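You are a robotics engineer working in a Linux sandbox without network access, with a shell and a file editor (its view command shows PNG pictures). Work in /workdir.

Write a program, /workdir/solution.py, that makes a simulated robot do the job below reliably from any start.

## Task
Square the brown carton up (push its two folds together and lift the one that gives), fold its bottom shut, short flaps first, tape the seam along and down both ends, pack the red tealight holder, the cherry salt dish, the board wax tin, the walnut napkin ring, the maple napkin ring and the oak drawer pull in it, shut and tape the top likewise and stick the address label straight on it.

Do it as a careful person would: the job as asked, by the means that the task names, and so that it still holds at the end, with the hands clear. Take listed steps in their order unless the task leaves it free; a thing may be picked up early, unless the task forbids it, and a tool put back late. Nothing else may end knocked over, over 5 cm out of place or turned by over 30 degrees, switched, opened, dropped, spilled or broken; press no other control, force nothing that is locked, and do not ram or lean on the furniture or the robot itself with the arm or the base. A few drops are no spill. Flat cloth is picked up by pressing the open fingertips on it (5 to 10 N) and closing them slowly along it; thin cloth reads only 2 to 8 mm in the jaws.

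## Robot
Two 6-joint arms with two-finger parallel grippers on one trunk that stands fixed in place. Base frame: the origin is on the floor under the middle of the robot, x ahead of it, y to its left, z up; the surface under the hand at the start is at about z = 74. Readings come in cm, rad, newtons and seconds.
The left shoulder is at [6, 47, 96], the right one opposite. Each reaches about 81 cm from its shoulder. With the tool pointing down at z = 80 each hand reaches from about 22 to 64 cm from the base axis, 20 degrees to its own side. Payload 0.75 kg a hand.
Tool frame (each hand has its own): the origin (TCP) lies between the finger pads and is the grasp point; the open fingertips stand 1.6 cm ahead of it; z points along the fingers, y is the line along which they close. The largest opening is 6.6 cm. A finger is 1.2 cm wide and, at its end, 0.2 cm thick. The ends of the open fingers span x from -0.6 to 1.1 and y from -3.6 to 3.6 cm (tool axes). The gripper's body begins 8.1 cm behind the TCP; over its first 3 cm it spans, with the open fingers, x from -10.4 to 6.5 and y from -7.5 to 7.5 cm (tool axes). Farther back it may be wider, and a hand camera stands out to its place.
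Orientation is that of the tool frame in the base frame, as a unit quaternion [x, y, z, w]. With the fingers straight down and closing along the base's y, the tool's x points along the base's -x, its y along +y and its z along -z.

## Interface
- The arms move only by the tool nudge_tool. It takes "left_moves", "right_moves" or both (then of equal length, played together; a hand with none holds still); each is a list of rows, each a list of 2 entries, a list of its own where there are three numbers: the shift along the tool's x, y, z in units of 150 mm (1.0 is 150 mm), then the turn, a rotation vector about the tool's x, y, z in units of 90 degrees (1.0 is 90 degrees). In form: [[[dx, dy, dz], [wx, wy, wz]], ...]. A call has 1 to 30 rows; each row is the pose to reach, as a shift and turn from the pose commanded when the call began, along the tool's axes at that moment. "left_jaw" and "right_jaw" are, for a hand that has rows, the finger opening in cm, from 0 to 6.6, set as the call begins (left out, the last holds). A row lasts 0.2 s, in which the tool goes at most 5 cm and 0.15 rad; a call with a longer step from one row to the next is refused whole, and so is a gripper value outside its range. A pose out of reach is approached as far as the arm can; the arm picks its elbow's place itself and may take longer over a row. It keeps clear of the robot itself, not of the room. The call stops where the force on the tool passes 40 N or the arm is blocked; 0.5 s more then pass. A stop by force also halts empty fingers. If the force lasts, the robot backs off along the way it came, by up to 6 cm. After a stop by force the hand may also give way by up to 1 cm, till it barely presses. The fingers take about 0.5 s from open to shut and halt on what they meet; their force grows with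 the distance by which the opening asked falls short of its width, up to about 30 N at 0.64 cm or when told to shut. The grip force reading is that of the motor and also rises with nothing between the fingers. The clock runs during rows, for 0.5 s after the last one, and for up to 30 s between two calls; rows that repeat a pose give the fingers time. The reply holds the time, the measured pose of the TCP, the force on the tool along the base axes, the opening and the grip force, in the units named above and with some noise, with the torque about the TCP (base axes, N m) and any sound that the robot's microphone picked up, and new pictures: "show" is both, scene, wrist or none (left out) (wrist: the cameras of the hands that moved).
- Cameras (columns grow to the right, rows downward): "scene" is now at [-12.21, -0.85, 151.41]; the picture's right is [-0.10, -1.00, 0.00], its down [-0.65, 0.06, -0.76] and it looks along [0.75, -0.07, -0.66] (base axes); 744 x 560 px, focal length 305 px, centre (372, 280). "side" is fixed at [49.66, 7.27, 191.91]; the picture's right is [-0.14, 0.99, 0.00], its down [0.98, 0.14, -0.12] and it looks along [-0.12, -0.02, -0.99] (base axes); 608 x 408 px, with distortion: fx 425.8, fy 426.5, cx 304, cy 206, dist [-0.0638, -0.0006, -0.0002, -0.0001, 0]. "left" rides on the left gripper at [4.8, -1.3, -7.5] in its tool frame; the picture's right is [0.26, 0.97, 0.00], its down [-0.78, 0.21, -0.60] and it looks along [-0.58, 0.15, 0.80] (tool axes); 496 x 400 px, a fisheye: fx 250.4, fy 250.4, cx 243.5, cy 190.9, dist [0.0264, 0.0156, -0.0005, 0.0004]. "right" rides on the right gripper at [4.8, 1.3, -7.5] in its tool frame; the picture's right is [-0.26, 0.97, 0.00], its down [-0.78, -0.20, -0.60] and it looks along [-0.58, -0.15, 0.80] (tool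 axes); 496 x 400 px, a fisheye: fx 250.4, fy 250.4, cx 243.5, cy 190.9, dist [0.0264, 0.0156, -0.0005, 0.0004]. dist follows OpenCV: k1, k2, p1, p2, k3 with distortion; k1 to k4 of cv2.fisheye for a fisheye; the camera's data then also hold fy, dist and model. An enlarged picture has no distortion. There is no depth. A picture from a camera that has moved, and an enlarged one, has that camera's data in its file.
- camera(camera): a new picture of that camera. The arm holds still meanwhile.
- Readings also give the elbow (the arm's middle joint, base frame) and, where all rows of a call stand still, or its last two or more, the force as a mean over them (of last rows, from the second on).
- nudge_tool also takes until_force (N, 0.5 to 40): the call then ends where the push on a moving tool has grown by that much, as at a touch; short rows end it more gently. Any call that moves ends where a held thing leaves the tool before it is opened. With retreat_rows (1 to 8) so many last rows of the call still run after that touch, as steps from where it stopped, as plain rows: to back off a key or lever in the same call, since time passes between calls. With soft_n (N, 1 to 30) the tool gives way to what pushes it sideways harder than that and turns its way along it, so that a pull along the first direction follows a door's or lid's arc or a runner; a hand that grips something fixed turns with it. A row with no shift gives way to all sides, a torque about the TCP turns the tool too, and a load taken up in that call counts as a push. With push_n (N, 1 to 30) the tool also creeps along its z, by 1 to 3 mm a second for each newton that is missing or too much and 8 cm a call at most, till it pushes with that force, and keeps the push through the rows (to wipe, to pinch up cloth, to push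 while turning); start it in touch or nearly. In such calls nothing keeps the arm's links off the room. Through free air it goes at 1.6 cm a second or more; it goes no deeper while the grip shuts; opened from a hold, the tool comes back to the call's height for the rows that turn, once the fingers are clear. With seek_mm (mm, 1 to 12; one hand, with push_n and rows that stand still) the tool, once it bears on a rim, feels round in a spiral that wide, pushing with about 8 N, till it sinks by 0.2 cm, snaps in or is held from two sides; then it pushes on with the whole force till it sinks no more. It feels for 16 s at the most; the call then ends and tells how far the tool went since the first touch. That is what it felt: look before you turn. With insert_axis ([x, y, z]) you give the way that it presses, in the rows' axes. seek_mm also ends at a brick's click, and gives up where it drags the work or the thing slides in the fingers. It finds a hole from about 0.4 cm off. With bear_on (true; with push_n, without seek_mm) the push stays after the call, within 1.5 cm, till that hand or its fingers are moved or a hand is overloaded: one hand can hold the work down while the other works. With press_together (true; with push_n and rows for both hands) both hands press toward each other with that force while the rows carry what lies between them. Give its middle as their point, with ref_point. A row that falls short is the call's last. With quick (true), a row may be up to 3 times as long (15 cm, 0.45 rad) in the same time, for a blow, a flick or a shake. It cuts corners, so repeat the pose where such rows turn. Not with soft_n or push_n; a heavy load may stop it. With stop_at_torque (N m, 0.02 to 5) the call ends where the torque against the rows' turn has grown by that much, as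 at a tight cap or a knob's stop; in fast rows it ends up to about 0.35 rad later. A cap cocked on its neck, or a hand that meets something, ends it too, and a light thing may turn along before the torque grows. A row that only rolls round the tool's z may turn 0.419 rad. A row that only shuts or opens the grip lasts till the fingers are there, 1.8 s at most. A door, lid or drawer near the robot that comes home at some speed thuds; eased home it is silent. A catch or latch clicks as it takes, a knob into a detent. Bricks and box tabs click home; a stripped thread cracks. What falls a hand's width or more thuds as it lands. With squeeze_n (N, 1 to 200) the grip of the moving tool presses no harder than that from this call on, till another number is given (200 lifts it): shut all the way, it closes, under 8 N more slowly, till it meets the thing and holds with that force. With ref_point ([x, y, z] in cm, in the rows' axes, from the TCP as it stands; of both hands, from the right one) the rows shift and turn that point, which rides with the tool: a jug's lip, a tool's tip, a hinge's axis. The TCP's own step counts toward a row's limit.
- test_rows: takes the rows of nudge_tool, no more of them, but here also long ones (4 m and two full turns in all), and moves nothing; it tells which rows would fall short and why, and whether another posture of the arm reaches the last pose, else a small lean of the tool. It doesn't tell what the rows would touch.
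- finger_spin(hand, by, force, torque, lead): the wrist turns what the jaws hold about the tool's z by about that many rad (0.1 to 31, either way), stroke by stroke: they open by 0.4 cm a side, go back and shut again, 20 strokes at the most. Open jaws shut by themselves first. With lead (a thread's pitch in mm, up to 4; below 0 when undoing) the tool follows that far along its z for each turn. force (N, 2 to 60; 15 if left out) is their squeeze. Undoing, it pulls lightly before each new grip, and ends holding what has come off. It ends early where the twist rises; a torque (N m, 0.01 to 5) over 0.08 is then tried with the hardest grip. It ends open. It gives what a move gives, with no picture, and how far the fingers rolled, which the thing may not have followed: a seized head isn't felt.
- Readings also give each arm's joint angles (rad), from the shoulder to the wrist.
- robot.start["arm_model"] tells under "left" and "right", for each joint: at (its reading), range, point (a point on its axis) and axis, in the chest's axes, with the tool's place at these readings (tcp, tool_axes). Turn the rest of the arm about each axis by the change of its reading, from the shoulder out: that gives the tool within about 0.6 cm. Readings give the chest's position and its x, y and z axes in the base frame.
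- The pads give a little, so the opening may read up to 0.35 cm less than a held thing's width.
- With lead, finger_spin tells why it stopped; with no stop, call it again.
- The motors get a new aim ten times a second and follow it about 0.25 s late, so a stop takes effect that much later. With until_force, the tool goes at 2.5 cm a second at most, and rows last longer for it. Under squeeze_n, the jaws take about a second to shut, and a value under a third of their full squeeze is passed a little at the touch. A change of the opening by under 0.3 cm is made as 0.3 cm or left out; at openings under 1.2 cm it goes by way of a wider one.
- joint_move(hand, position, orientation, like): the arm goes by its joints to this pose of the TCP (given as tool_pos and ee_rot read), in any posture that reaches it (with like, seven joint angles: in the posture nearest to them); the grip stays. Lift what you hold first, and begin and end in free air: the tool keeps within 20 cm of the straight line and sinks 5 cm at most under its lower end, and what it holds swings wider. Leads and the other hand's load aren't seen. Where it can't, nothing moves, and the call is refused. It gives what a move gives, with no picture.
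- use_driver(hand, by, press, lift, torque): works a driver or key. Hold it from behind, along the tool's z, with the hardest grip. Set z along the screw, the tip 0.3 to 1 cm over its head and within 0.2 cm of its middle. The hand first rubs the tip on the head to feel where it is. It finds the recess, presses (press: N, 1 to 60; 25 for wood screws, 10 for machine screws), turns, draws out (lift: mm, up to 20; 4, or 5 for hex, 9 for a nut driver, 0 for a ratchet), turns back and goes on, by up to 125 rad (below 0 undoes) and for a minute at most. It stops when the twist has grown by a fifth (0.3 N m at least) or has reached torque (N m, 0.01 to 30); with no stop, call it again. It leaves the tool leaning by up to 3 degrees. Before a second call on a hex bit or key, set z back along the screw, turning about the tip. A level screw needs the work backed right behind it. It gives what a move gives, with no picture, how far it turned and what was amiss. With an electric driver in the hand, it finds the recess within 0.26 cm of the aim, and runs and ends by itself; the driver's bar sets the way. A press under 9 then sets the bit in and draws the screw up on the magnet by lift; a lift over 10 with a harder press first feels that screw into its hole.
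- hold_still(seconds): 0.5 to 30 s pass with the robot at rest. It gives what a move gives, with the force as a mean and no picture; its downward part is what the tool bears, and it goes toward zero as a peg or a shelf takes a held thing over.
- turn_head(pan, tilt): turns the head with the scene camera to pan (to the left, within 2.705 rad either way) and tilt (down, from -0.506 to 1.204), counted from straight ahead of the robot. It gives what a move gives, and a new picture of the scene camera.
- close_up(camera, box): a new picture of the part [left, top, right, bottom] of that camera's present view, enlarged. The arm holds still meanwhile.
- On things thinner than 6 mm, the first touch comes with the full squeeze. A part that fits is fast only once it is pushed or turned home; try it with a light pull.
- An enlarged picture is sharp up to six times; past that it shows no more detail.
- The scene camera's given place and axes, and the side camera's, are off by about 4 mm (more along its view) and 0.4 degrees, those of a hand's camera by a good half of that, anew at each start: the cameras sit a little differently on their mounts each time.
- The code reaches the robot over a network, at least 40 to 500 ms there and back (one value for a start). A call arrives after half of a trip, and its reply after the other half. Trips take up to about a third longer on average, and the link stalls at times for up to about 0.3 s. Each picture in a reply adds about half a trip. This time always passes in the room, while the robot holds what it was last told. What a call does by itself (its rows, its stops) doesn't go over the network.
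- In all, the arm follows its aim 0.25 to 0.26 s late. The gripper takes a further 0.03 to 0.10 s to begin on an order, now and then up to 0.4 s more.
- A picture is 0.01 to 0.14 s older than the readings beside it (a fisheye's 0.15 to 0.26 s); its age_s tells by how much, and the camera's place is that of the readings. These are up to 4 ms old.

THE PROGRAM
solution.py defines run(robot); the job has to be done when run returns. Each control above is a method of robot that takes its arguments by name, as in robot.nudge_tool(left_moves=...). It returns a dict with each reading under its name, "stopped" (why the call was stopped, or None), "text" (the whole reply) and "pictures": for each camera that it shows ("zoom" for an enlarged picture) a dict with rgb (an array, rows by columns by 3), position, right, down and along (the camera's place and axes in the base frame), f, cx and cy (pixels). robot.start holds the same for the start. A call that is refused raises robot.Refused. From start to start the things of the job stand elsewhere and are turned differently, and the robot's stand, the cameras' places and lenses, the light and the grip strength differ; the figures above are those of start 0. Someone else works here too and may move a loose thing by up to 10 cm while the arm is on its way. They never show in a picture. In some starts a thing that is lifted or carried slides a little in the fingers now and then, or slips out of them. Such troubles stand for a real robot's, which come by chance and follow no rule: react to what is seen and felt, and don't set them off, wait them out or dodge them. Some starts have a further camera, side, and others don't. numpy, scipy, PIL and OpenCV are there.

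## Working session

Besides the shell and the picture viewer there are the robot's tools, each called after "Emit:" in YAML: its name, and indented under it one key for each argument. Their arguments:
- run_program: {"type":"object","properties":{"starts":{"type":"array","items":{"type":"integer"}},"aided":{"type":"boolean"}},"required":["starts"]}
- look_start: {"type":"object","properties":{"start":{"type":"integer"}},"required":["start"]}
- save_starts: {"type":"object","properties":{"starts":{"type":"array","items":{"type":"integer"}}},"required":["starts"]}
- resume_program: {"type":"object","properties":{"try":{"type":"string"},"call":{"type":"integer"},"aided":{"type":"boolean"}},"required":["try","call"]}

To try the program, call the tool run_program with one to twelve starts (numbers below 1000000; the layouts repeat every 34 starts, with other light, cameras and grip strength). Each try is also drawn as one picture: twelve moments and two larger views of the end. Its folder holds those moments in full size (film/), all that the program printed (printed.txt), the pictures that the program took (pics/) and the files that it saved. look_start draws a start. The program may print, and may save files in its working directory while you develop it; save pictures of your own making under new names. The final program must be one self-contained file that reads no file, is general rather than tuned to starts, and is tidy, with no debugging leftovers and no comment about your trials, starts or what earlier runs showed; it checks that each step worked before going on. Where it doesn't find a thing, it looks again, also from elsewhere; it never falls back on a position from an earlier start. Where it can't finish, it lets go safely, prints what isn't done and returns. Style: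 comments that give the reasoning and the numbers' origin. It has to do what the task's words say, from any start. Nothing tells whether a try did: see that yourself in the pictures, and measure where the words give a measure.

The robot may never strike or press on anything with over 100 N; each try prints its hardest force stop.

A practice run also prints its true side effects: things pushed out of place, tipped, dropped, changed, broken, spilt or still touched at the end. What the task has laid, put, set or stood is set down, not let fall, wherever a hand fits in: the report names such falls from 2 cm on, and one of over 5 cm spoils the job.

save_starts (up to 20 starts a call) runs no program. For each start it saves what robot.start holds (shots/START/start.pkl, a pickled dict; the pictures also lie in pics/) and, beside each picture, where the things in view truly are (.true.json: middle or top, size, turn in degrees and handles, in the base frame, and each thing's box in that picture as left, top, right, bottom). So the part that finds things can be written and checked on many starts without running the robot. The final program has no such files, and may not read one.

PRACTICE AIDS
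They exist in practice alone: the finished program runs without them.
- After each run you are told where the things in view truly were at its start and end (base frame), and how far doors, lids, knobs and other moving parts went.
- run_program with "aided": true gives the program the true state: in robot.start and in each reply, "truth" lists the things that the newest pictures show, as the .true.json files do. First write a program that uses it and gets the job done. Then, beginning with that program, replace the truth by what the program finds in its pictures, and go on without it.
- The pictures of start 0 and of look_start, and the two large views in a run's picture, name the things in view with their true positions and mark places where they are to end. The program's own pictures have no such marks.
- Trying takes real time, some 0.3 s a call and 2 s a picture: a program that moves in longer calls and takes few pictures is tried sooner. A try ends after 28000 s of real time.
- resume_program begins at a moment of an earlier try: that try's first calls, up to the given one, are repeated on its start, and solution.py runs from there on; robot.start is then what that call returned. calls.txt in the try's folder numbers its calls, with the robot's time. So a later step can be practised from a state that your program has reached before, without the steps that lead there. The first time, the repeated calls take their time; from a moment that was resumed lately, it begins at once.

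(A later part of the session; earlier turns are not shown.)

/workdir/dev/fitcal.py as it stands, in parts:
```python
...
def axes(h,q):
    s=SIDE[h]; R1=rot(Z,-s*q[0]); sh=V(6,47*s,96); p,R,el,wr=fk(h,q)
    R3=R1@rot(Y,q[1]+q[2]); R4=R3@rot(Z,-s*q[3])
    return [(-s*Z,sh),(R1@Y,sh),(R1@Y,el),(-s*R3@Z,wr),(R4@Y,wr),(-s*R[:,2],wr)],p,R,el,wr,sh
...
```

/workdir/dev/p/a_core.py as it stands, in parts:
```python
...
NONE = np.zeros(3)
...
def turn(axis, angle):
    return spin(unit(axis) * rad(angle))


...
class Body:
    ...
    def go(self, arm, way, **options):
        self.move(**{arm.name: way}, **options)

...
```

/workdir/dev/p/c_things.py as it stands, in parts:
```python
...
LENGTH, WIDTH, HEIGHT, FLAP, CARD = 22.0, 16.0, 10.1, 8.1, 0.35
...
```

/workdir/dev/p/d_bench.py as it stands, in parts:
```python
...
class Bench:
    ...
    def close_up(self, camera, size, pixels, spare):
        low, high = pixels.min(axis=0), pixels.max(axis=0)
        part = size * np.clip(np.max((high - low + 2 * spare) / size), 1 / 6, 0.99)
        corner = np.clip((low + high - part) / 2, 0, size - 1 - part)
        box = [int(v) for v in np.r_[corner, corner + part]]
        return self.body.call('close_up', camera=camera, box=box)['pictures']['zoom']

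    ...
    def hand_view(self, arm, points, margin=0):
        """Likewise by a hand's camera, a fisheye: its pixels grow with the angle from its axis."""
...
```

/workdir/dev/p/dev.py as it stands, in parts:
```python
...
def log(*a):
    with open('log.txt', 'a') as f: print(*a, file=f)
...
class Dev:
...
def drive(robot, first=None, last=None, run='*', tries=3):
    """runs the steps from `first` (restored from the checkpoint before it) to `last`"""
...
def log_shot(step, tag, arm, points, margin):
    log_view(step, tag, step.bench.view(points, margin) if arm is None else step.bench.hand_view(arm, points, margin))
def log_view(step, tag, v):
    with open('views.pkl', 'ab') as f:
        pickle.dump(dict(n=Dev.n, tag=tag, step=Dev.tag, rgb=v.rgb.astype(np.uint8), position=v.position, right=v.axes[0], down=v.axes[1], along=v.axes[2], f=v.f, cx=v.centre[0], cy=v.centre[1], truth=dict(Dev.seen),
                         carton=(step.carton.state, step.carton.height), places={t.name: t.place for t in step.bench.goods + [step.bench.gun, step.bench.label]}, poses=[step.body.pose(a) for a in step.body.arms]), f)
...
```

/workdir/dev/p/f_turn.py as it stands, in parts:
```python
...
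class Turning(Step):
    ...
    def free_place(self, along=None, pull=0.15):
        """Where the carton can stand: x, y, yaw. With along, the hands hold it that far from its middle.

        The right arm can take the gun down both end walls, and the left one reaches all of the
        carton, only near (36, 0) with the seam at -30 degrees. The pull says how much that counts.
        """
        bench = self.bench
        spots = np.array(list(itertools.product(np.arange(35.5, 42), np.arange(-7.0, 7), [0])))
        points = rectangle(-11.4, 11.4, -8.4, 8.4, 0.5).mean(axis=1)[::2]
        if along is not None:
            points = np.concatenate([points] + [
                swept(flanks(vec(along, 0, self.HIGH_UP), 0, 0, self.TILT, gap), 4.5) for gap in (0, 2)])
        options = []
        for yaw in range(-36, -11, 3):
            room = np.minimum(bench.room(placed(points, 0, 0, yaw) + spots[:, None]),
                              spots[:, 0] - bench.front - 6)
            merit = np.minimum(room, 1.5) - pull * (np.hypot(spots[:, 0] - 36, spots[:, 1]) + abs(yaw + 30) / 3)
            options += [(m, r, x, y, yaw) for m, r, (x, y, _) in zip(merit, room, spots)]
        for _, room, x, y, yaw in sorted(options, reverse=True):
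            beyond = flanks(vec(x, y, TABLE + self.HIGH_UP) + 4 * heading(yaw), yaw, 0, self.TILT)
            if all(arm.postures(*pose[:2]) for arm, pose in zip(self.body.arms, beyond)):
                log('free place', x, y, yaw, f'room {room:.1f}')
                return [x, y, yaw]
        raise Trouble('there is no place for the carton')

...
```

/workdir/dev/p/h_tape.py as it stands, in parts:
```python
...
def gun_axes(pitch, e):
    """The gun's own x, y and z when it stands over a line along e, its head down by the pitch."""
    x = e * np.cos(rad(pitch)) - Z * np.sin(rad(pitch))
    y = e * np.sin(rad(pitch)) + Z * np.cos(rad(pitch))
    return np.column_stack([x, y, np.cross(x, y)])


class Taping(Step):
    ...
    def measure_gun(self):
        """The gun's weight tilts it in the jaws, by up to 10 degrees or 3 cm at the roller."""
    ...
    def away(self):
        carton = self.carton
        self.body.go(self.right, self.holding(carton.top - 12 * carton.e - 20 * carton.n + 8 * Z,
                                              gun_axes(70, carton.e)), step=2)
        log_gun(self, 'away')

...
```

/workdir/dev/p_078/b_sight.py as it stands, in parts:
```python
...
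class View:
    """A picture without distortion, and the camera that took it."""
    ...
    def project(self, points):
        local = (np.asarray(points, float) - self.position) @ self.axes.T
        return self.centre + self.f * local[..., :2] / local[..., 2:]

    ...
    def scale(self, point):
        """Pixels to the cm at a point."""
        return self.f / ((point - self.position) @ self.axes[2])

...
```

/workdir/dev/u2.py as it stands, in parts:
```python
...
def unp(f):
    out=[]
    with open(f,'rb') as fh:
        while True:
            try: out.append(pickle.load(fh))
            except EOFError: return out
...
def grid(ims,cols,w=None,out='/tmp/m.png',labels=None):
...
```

```bash
cd /workdir; head -24 runs/080_start4/log.txt | cut -c1-140; awk '/== stand/{p=1} p' runs/079_start4/log.txt | head -16 | cut -c1-140; diff <(sed -n '/def holding/,/return/p' dev/p_078/h_tape.py) <(sed -n '/def holding/,/return/p' dev/p/h_tape.py); grep -n "103" dev/p_078/h_tape.py; for s in 3 4 12 15 17 21 22 24 29; do echo -n "$s: "; ls runs/079_start$s/pics | grep -c side; done
```

```text
restored /workdir/runs/079_start4/ck_stand.pkl 0.1
  [97] short -3: b l1 r2 f0 b0 | lag -0.1,0.0,-0.0 0.2,-0.2,0.2 C 35.7,0.8,13.1 y-30 t90 w86
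  [98] short 10: b l12 r16 f0 b0 | lag 0.0,-0.0,-0.1 -0.5,0.4,0.0 C 35.9,0.9,13.2 y-28 t90 w94
  [99] short 35: b l34 r34 f-2 b-2 | lag -0.3,-0.2,-0.1 -0.1,0.0,-0.2 C 35.8,0.7,13.1 y-26 t90 w96
  [100] short 65: b l64 r59 f-3 b-4 | lag -0.3,-0.2,0.1 0.3,-0.3,0.5 C 35.8,0.6,13.1 y-25 t90 w94
  [101] short 90: b l92 r91 f-2 b-2 | lag -0.2,-0.1,-0.1 -0.4,0.2,0.0 C 35.7,0.7,13.1 y-25 t90 w92
  [102] short 115: b l116 r113 f-2 b-2 | lag -0.0,-0.0,-0.1 -0.6,0.2,0.3 C 35.6,0.8,13.1 y-25 t90 w92
  [103] short 138: b l139 r138 fnan bnan | lag -0.1,0.0,-0.0 -0.5,0.1,0.1 C 35.6,0.7,13.1 y-25 t90 w92
  [104] short 149: b l151 r151 fnan bnan | lag -0.2,0.1,-0.1 -0.2,-0.1,0.2 C 35.7,0.8,13.1 y-25 t90 w92
  [107] short free: b l89 r90 f-2 b-2 | lag -0.0,0.1,-0.1 -0.0,-0.2,-0.1 C 35.9,0.7,13.1 y-25 t90 w91
  [108] seen 35.8,1.3,-21.6,87.1 [ 0 88  0 88] fit 0.47 | C 35.9,0.7,13.1 y-25 t90 w91 b l89 r90 f-2 b-2
  flap 1 down 0.29 up 0.13
  flap 3 down 0.61 up 0.50
  [111] long (np.float64(30.0), 7): b l89 r89 f29 b28 | lag 0.7,0.5,-0.1 0.1,-0.3,0.1 C 36.3,1.4,13.1 y-22 t90 w90
  [112] long (35, 8): b l89 r89 f35 b32 | lag 0.7,0.5,-0.1 0.1,-0.2,-0.0 C 36.4,1.4,13.1 y-22 t90 w90
  [113] long (91, 10): b l90 r90 f90 b90 | lag 0.5,0.4,0.0 0.1,-0.3,0.0 C 36.2,1.3,13.1 y-22 t90 w90
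  [117] above: b l89 r89 f52 b52 | lag 0.0,0.1,0.1 -0.1,-0.0,-0.1 C 36.1,1.3,13.1 y-22 t90 w91
  [118] held: b l90 r90 f90 b90 | lag 0.0,0.0,0.1 -0.2,-0.1,-0.1 C 36.1,1.4,13.1 y-22 t90 w91
  [118] held: l lag 0.0,0.0,0.1 w 6.49 | C 36.1,1.4,13.1 y-22 t90 w91
  [119] seen 35.9,1.5,-21.7,90.0 [90 90 90 90] fit 0.49 | C 36.1,1.4,13.1 y-22 t90 w91 b l90 r90 f90 b90
  spot tape gun 3.0 [ 46.5 -26.1  -0.2] 0.89
  gun [ 46.5 -26.1  -0.2] [0 0 0]
  spot tape gun 3.0 [ 46.4 -26.1  -0.2] 0.77
  [126] gun gripped: r lag 0.0,0.0,0.0 w 2.18 | C 36.1,1.4,13.1 y-22 t90 w91
== stand at call 94
  [97] short -3: b l1 r2 f0 b0 | lag -0.2,-0.0,-0.0 0.2,-0.2,0.1 C 35.6,0.8,13.1 y-30 t90 w86
  [98] short 10: b l10 r19 f0 b0 | lag 0.0,0.1,-0.0 -0.6,0.5,0.1 C 36.1,0.7,13.3 y-29 t90 w91
  [99] short 35: b l35 r35 f-1 b-1 | lag -0.2,-0.0,-0.1 -0.0,-0.0,-0.4 C 35.8,0.8,13.1 y-27 t90 w95
  [100] short 65: b l65 r61 f-2 b-3 | lag -0.2,-0.1,-0.1 0.3,-0.4,0.2 C 35.8,0.6,13.1 y-26 t90 w94
  [101] short 90: b l92 r91 f-2 b-2 | lag -0.1,-0.0,-0.1 -0.3,0.1,0.0 C 35.8,0.8,13.1 y-26 t90 w92
  [102] short 115: b l116 r114 f-2 b-2 | lag 0.0,0.0,-0.1 -0.6,0.3,0.1 C 35.8,0.8,13.1 y-26 t90 w92
  [103] short 138: b l138 r139 fnan bnan | lag -0.1,0.0,-0.0 -0.4,0.0,0.0 C 35.7,0.8,13.1 y-26 t90 w92
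  [104] short 149: b l151 r151 fnan bnan | lag -0.2,0.1,-0.1 -0.1,-0.2,0.2 C 35.8,0.8,13.1 y-27 t90 w87
  [107] short free: b l97 r98 f-2 b-2 | lag -0.0,0.1,0.0 -0.0,-0.2,-0.0 C 36.2,0.5,13.1 y-29 t90 w88
  [108] seen 35.9,0.4,-28.8,87.1 [ 0 88  0 88] fit 0.52 | C 36.2,0.5,13.1 y-29 t90 w88 b l97 r98 f-2 b-2
  flap 1 down 0.41 up 0.19
  flap 3 down 0.57 up 0.47
  [111] long (np.float64(30.0), 7): b l90 r90 f29 b27 | lag 0.7,0.5,0.0 -0.0,-0.3,0.0 C 36.2,0.5,13.1 y-29 t90 w88
  [112] long (35, 8): b l89 r89 f35 b32 | lag 0.7,0.5,0.1 0.0,-0.1,-0.0 C 36.2,0.5,13.1 y-29 t90 w88
  [113] long (91, 10): b l90 r90 f90 b90 | lag 0.4,0.4,-0.0 -0.0,-0.2,-0.0 C 36.1,0.6,13.1 y-29 t90 w89
113:        self.roll((wall, -2.6, 103, 0, 0))
114:        self.roll((wall, -2.6, 103, 7, 0))
115:        self.roll((wall, -1.3, 103, 7, 0))
3: 2
4: 2
12: 2
15: 2
17: 2
21: 2
22: 2
24: 2
29: 2
```

```bash
cd /workdir/dev/p; cat > x5.py <<'E'
TRIALS = [(104, 7, 0, 0), (104, 7, 0, 1), (104, 5, 0, 1), (108, 5, 0, 0)]
def holding(self, roller, axes, force=NONE):
    lever = axes @ (self.ROLLER - self.grip)
    twist = np.cross(lever, force) @ axes[:, 2] / 100 / self.GIVE
    R = axes @ self.held
    if Dev.mode: return roller - lever, turn(R[:, 2], -twist / (R[:, 2] @ axes[:, 2])) @ R, force
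    return roller - lever, turn(axes[:, 2], -twist) @ R, force
Taping.holding = holding; Dev.mode = 0
def lay_strip(self):
    carton, body = self.carton, self.body
    wall = LENGTH / 2 + CARD + 1.25
    body.go(self.right, [self.holding(carton.top + along * carton.e + aside * carton.n + 4 * Z, gun_axes(pitch, carton.e))
                         for along, aside, pitch in ((16, -16, 75), (17, -4, 87))], step=2.5, twist=0.06)
    self.measure_gun()
    def roll(*spots, off=0, **k):
        self.aside = off; self.roll(*spots, **k)
    def shot(tag):
        pt = carton.top + 14 * carton.e + 3 * Z
        w = View(body.start['pictures']['side'])
        v = View(self.bench.close_up('side', w.size, w.project(pt[None]), 13 * w.scale(pt))); log_view(self, 'side ' + tag, v)
        log_shot(self, 'scene ' + tag, None, pt + 3 * Z, 12)
        log_view(self, 'hand ' + tag, self.bench.hand_view(self.right, pt - 3 * Z, 9))
    for p, F, off, Dev.mode in TRIALS:
        log('TRIAL', p, F, off, Dev.mode)
        roll((17, 3, 88, 0, 0), (wall + 1.5, -5, p - 11, 0, 0), (wall, -5, p, 0, 0), step=2, off=off)
        if not Dev.mode and F == 7: shot('free')
        roll((wall, -5, p, F, 0), off=off)
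        for z in (-3.2, -1.3): roll((wall, z, p, F, 0), off=off)
        shot(f'{p} {F} {Dev.mode}')
        roll((wall, -1.3, p - 3, 0, 0), (wall + 2, 1, 95, 0, 0), (17, 9, 80, 0, 0), step=1.5, off=off)
    self.away()
Taping.lay_strip = lay_strip
Taping.inspect = lambda s: None
def run(robot): drive(robot, 'tape1', 'tape1', '079', tries=1)
E
./mk [a-w]_*.py dev.py x5.py; grep "== stand" /workdir/runs/079_start12/log.txt
```

```text
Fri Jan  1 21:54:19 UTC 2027
== stand at call 106
```

Emit:
resume_program:
  try: "079_start12"
  call: 106
  aided: true

```text
start 12: the program ran to its end; ended at 433 s after 88 calls; force stops 0; side effects: none; picture: runs/081_start12/film.png
truly, at the start (base frame, cm): brown carton middle [47.0, -4.0, 74.2], turned -90.0 degrees; red tealight holder middle [63.2, 30.4, 76.9], turned -114.0 degrees; brown carton inside top [42.5, -4.0, 82.3], turned -90.0 degrees; cherry salt dish middle [43.8, 29.4, 76.7], turned -114.0 degrees; board wax tin middle [59.7, 22.4, 76.3], turned -114.0 degrees; walnut napkin ring middle [47.3, 37.4, 76.7], turned -114.0 degrees; maple napkin ring middle [51.7, 25.9, 76.7], turned -114.0 degrees; oak drawer pull middle [55.3, 33.9, 76.9], turned -114.0 degrees; address label middle [54.7, -56.0, 81.5], turned -90.0 degrees; brown carton left bottom flap middle [38.3, -1.0, 74.8], turned to 0.0 degrees (shut 90.0, open 0.0); brown carton front bottom flap middle [37.9, -4.0, 74.2], turned to 0.0 degrees (shut 90.0, open 0.0); brown carton back bottom flap middle [37.9, -20.0, 75.1], turned to 0.0 degrees (shut 90.0, open 0.0); brown carton left wall middle [47.0, -1.0, 74.8], turned to 2.0 degrees (shut 90.0, open 0.0); order board middle [53.5, 29.9, 74.6], turned -114.0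 degrees; brown carton back wall middle [47.0, -20.0, 75.1], turned to 178.0 degrees (shut 90.0, open 0.0); brown carton left top flap middle [55.7, -1.0, 74.8], turned to 0.0 degrees (shut 90.0, open 0.0)
truly, at the end (base frame, cm): brown carton middle [31.5, -5.7, 87.1], turned -31.0 degrees; red tealight holder middle [63.2, 30.4, 76.9], turned -114.0 degrees; cherry salt dish middle [43.8, 29.4, 76.7], turned -114.0 degrees; board wax tin middle [59.7, 22.4, 76.3], turned -114.0 degrees; walnut napkin ring middle [47.3, 37.4, 76.7], turned -114.0 degrees; maple napkin ring middle [51.7, 25.9, 76.7], turned -114.0 degrees; oak drawer pull middle [55.3, 33.9, 76.9], turned -114.0 degrees; address label middle [54.7, -56.0, 81.5], turned -90.0 degrees; red tape gun middle [50.3, -39.5, 76.9], turned -16.0 degrees; label feeder middle [58.0, -56.0, 77.7], turned -90.0 degrees; brown carton right wall middle [45.5, -4.7, 87.1], turned to 88.4 degrees (shut 90.0, open 0.0); brown carton right top flap middle [45.5, -4.7, 78.4], turned to -0.0 degrees (shut 90.0, open 0.0); brown carton right bottom flap middle [42.1, -2.5, 91.9], turned to 88.5 degrees (shut 90.0, open 0.0); brown carton front top flap middle [31.6, -5.7, 78.0], turned to 0.3 degrees (shut 90.0, open 0.0); brown carton front bottom flap middle [33.2, -3.0, 94.6], turned to 53.3 degrees (shut 90.0, open 0.0); brown carton left wall middle [26.4, 7.0, 87.1], turned to 88.4 degrees (shut 90.0, open 0.0)
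truly, parts that move: brown carton left bottom flap turns from 90 (shut) to 0 (open) degrees: 0 at the start, 0 to 154 on the way, 91.1 at the end; brown carton front bottom flap turns from 90 (shut) to 0 (open) degrees: 0 at the start, 0 to 90.3 on the way, 53.3 at the end; brown carton back bottom flap turns from 90 (shut) to 0 (open) degrees: 0 at the start, -5.7 to 90.3 on the way, 53.3 at the end; brown carton left wall turns from 90 (shut) to 0 (open) degrees: 2 at the start, 2 to 135 on the way, 88.4 at the end; brown carton back wall turns from 90 (shut) to 0 (open) degrees: 178 at the start, 45 to 178 on the way, 91.6 at the end; brown carton left top flap turns from 90 (shut) to 0 (open) degrees: 0 at the start, 0 to 0 on the way, 0 at the end; brown carton front top flap turns from 90 (shut) to 0 (open) degrees: 0 at the start, 0 to 1 on the way, 0.3 at the end; brown carton back top flap turns from 90 (shut) to 0 (open) degrees: 0 at the start, 0 to 0.1 on the way, 0.1 at the end
```

```bash
cd /workdir; grep -E "TRIAL|roller|in hand|TROUB|stopp|Error" runs/081_start12/log.txt | sed -E 's/ +f[0-9na]+ b[0-9na]+ C/ C/; s/lag [^ ]+ //; s/rigid [^ ]+ //' | cut -c1-130; cd dev; python3 -c "
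from u2 import *
V=unp('/workdir/runs/081_start12/views.pkl')[:9]
grid([v['rgb'] for v in V],3,480,labels=[v['tag'] for v in V])"
```

```text
  [147] stands: roller 45.5,-23.9,-8.5 p70 lean 20 w 2.17 C 36.0,1.1,13.1 y-32 
  gun in hand [ 0.4 12.2  1.3  0.3] 0.62
TRIAL 104 7 0 0
  [150] (12.6, -5, 104, 0, 0): roller 12.6,0.0,-4.4 p104 lean 1 w 2.17 C 36.1,1.1,13.1 y-32 
  [154] (12.6, -5, 104, 7, 0): roller 12.7,-0.1,-4.5 p105 lean 0 w 2.58 rip C 36.0,1.1,13.2 y-32 
  [155] (12.6, -3.2, 104, 7, 0): roller 12.5,-0.6,-3.5 p106 lean -1 w 2.58 C 36.0,1.1,13.2 y-32 
  [156] (12.6, -1.3, 104, 7, 0): roller 12.8,-0.4,-1.0 p105 lean -0 w 2.58 C 36.0,1.1,13.2 y-32 
  [160] (17, 9, 80, 0, 0): roller 17.0,0.8,8.6 p80 lean 5 w 2.17 snap C 36.0,1.1,13.1 y-31 
TRIAL 104 7 0 1
  [161] (12.6, -5, 104, 0, 0): roller 12.7,1.4,-5.3 p104 lean 5 w 2.17 C 36.0,1.1,13.1 y-32 
  [162] (12.6, -5, 104, 7, 0): roller 12.7,1.6,-5.0 p105 lean 4 w 2.52 C 36.0,1.1,13.2 y-32 
  [163] (12.6, -3.2, 104, 7, 0): roller 12.9,1.6,-3.5 p105 lean 4 w 2.52 rip C 36.0,1.1,13.2 y-32 
  [164] (12.6, -1.3, 104, 7, 0): roller 12.8,1.3,-1.6 p105 lean 3 w 2.52 rip C 36.0,1.1,13.2 y-32 
  [168] (17, 9, 80, 0, 0): roller 17.2,1.6,8.2 p80 lean 6 w 2.17 rip,snap C 36.0,1.1,13.1 y-32 
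TRIAL 104 5 0 1
  [169] (12.6, -5, 104, 0, 0): roller 12.5,1.4,-5.5 p104 lean 6 w 2.17 C 36.0,1.1,13.1 y-32 
  [170] (12.6, -5, 104, 5, 0): roller 12.8,2.0,-5.5 p104 lean 6 w 2.32 C 36.0,1.1,13.1 y-32 
  [171] (12.6, -3.2, 104, 5, 0): roller 12.7,1.6,-4.0 p105 lean 5 w 2.35 rip C 36.0,1.1,13.2 y-32 
  [172] (12.6, -1.3, 104, 5, 0): roller 12.9,1.6,-2.2 p104 lean 5 w 2.32 rip C 36.0,1.1,13.2 y-32 
  [176] (17, 9, 80, 0, 0): roller 17.4,1.1,8.1 p80 lean 6 w 2.17 snap C 36.0,1.1,13.1 y-32 
TRIAL 108 5 0 0
  [177] (12.6, -5, 108, 0, 0): roller 12.7,1.2,-5.9 p107 lean 6 w 2.17 C 36.0,1.1,13.1 y-32 
  [178] (12.6, -5, 108, 5, 0): roller 12.7,1.5,-5.5 p109 lean 7 w 2.29 C 36.0,1.1,13.1 y-32 
  [179] (12.6, -3.2, 108, 5, 0): roller 12.7,0.9,-4.2 p109 lean 5 w 2.29 rip C 36.0,1.1,13.2 y-32 
  [180] (12.6, -1.3, 108, 5, 0): roller 12.7,1.2,-2.5 p109 lean 6 w 2.29 rip C 36.0,1.1,13.2 y-32 
  [184] (17, 9, 80, 0, 0): roller 17.1,1.1,7.6 p80 lean 6 w 2.17 snap C 36.0,1.1,13.1 y-32 
  [185] away: roller -11.4,-18.7,7.0 p70 lean 6 w 2.17 snap C 36.0,1.1,13.1 y-32 
```

View /tmp/m.png

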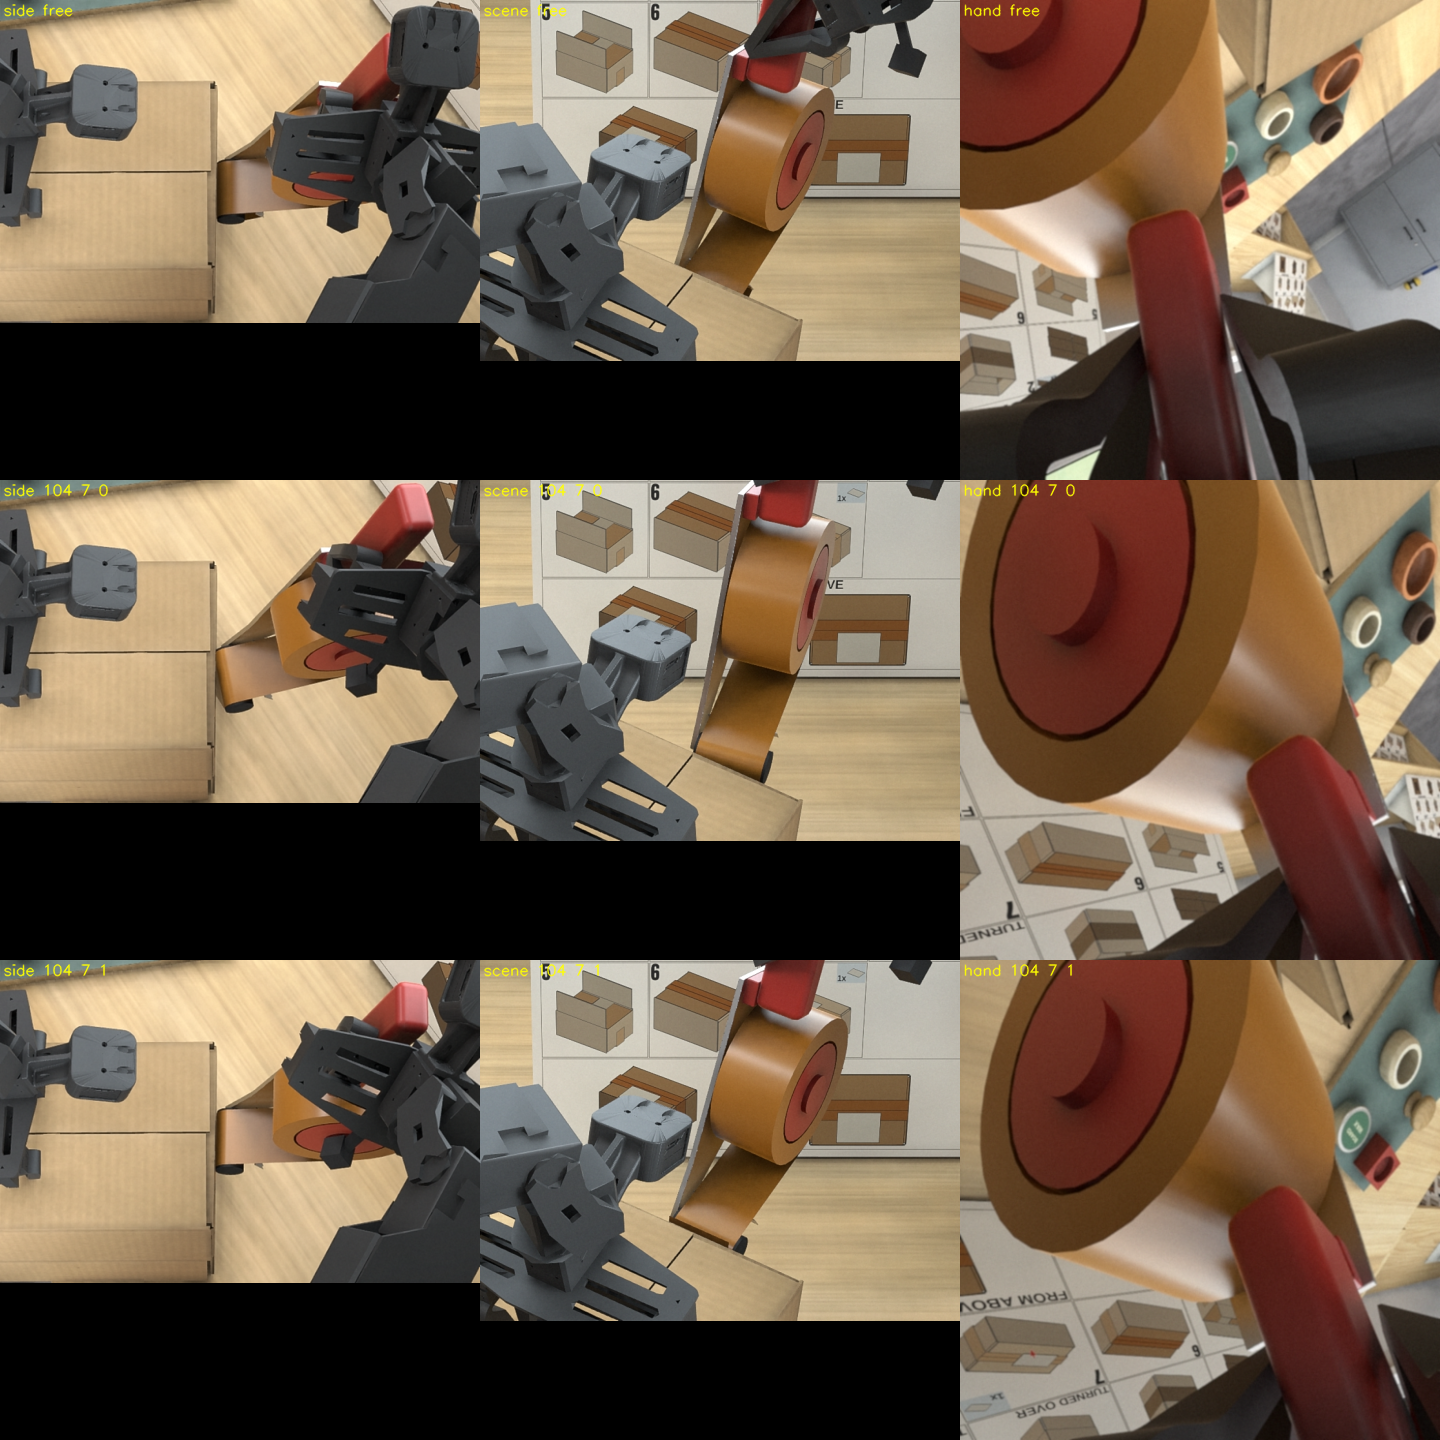

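```bash
cd /workdir; for d in $(ls -d runs/078_* runs/079_* | sort -V); do echo -n "${d#runs/}: "; grep -E "^free place|short -3|short free|  \[[0-9]+\] held: [bt]|== over" $d/log.txt | sed -E 's/.*short -3.*C ([^ ]+) (y[^ ]+).*/[\1 \2/; s/.*short free.*C ([^ ]+) (y[^ ]+).*/>\2/; s/.*held:.*C ([^ ]+) (y[^ ]+).*/>\1 \2]/; s/free place/W/; s/room //; s/== over.*/|/; s/,13\.[12]//; s/,5\.2//' | tr '\n' ' ' | cut -c1-260; echo; done
```

```text
078_start1: W [  1.4   2.8  36.5   0.  -30. ] [36.2,0.2 y-30 >y-27 >36.5,0.2 y-28] W [  1.4   2.1  38.5   0.  -21. ] W [  1.4   1.8  36.5   0.  -30. ] | [36.5,-1.1 y-30 >y-30 >36.2,-0.4 y-30] 

078_start2: W [  1.4   3.9  36.5   0.  -30. ] [36.0,0.8 y-29 >y-30 >35.8,1.0 y-31] W [  1.4   2.1  38.5   0.  -21. ] W [  1.4   1.8  36.5   0.  -30. ] | [36.4,-0.7 y-29 >y-29 >36.2,-0.2 y-31] 

078_start3: W [  1.4   3.9  36.5   0.  -30. ] [35.5,0.6 y-30 >y-27 >35.3,1.0 y-28] 

078_start4: W [  1.4   3.9  36.5   0.  -30. ] [35.6,0.9 y-30 >y-26 >35.6,1.1 y-27] W [  1.4   2.1  38.5   0.  -21. ] W [  1.4   1.8  36.5   0.  -30. ] | [36.0,-0.7 y-29 >y-31 

078_start7: W [  1.4   3.9  36.5   0.  -30. ] [35.6,0.0 y-30 >y-28 >35.8,0.1 y-28] W [  1.4   2.1  38.5   0.  -21. ] W [  1.4   1.8  36.5   0.  -30. ] | [35.7,-1.2 y-29 >y-29 

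078_start8: W [  1.4   2.2  36.5   0.  -30. ] [35.2,1.1 y-29 >y-27 >35.1,1.1 y-28] W [  1.4   2.1  38.5   0.  -21. ] W [  1.4   1.8  36.5   0.  -30. ] | 

078_start9: W [  1.4   3.8  36.5   0.  -30. ] [35.5,0.9 y-30 >y-26 >35.4,1.1 y-28] W [  1.4   2.1  38.5   0.  -21. ] W [  1.4   1.8  36.5   0.  -30. ] | [35.8,-0.5 y-30 >y-30 

078_start10: W [  1.4   3.9  36.5   0.  -30. ] [35.8,0.9 y-29 >y-26 >35.8,0.8 y-26] W [  1.4   2.1  38.5   0.  -21. ] W [  1.4   1.8  36.5   0.  -30. ] | [36.0,-0.1 y-29 >y-30 >36.1,1.0 y-37] 

078_start11: W [  1.4   3.9  36.5   0.  -30. ] [36.1,0.3 y-30 >y-31 >36.2,0.4 y-31] W [  1.4   2.1  38.5   0.  -21. ] W [  1.4   1.8  36.5   0.  -30. ] | [36.3,-1.2 y-30 >y-30 >35.9,0.3 y-36] 

078_start12: W [  1.4   2.8  36.5   0.  -30. ] [36.1,0.6 y-29 >y-27 >36.3,0.9 y-28] 

079_start3: W 36.5 0.0 -30 3.9 [35.6,0.6 y-29 >y-26 >35.5,0.9 y-27] >35.5,0.6 y-27] W 38.5 0.0 -21 2.1 W 36.5 0.0 -30 1.8 | 

079_start4: W 36.5 0.0 -30 3.9 [35.6,0.8 y-30 >y-29 >36.0,0.6 y-29] >35.9,0.6 y-29] >35.9,0.4 y-29] 

079_start12: W 36.5 0.0 -30 2.8 [35.7,0.8 y-30 >y-31 >36.0,1.0 y-31] >35.9,0.6 y-31] >35.8,0.8 y-30] 

079_start15: W 36.5 0.0 -30 3.9 [36.3,0.9 y-30 >y-26 >35.8,1.2 y-26] >35.5,1.1 y-26] W 40.5 -3.0 -24 2.0 W 36.5 0.0 -30 1.5 | 

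079_start17: W 36.5 0.0 -30 3.9 [35.5,0.6 y-30 >y-28 >35.5,0.6 y-28] >35.5,0.4 y-28] >35.4,0.2 y-28] W 40.5 2.0 -27 1.5 W 36.5 5.0 -30 1.8 | 

079_start21: W 36.5 0.0 -30 3.9 [35.8,0.3 y-30 >y-27 >35.6,0.4 y-28] >35.5,0.4 y-27] W 36.5 0.0 -15 2.0 W 36.5 0.0 -30 1.6 | 

079_start22: W 39.5 0.0 -30 2.0 [38.9,0.3 y-30 >y-24 >39.1,0.8 y-23] >39.2,0.8 y-23] >39.2,0.8 y-23] 

079_start24: W 36.5 0.0 -30 3.9 [35.7,1.0 y-30 >y-29 >35.6,1.0 y-29] W 40.5 0.0 -27 1.5 W 36.5 3.0 -30 1.8 | 

079_start29: W 35.5 0.0 -30 2.0 [34.9,0.9 y-29 >y-25 >35.1,1.5 y-24] >35.0,1.3 y-24] W 36.5 -1.0 -15 1.6 W 35.5 1.0 -30 0.6 | [33.9,0.6 y-33 >y-33 >33.5,0.9 y-33] >33.6,1.1 y-33] 
```

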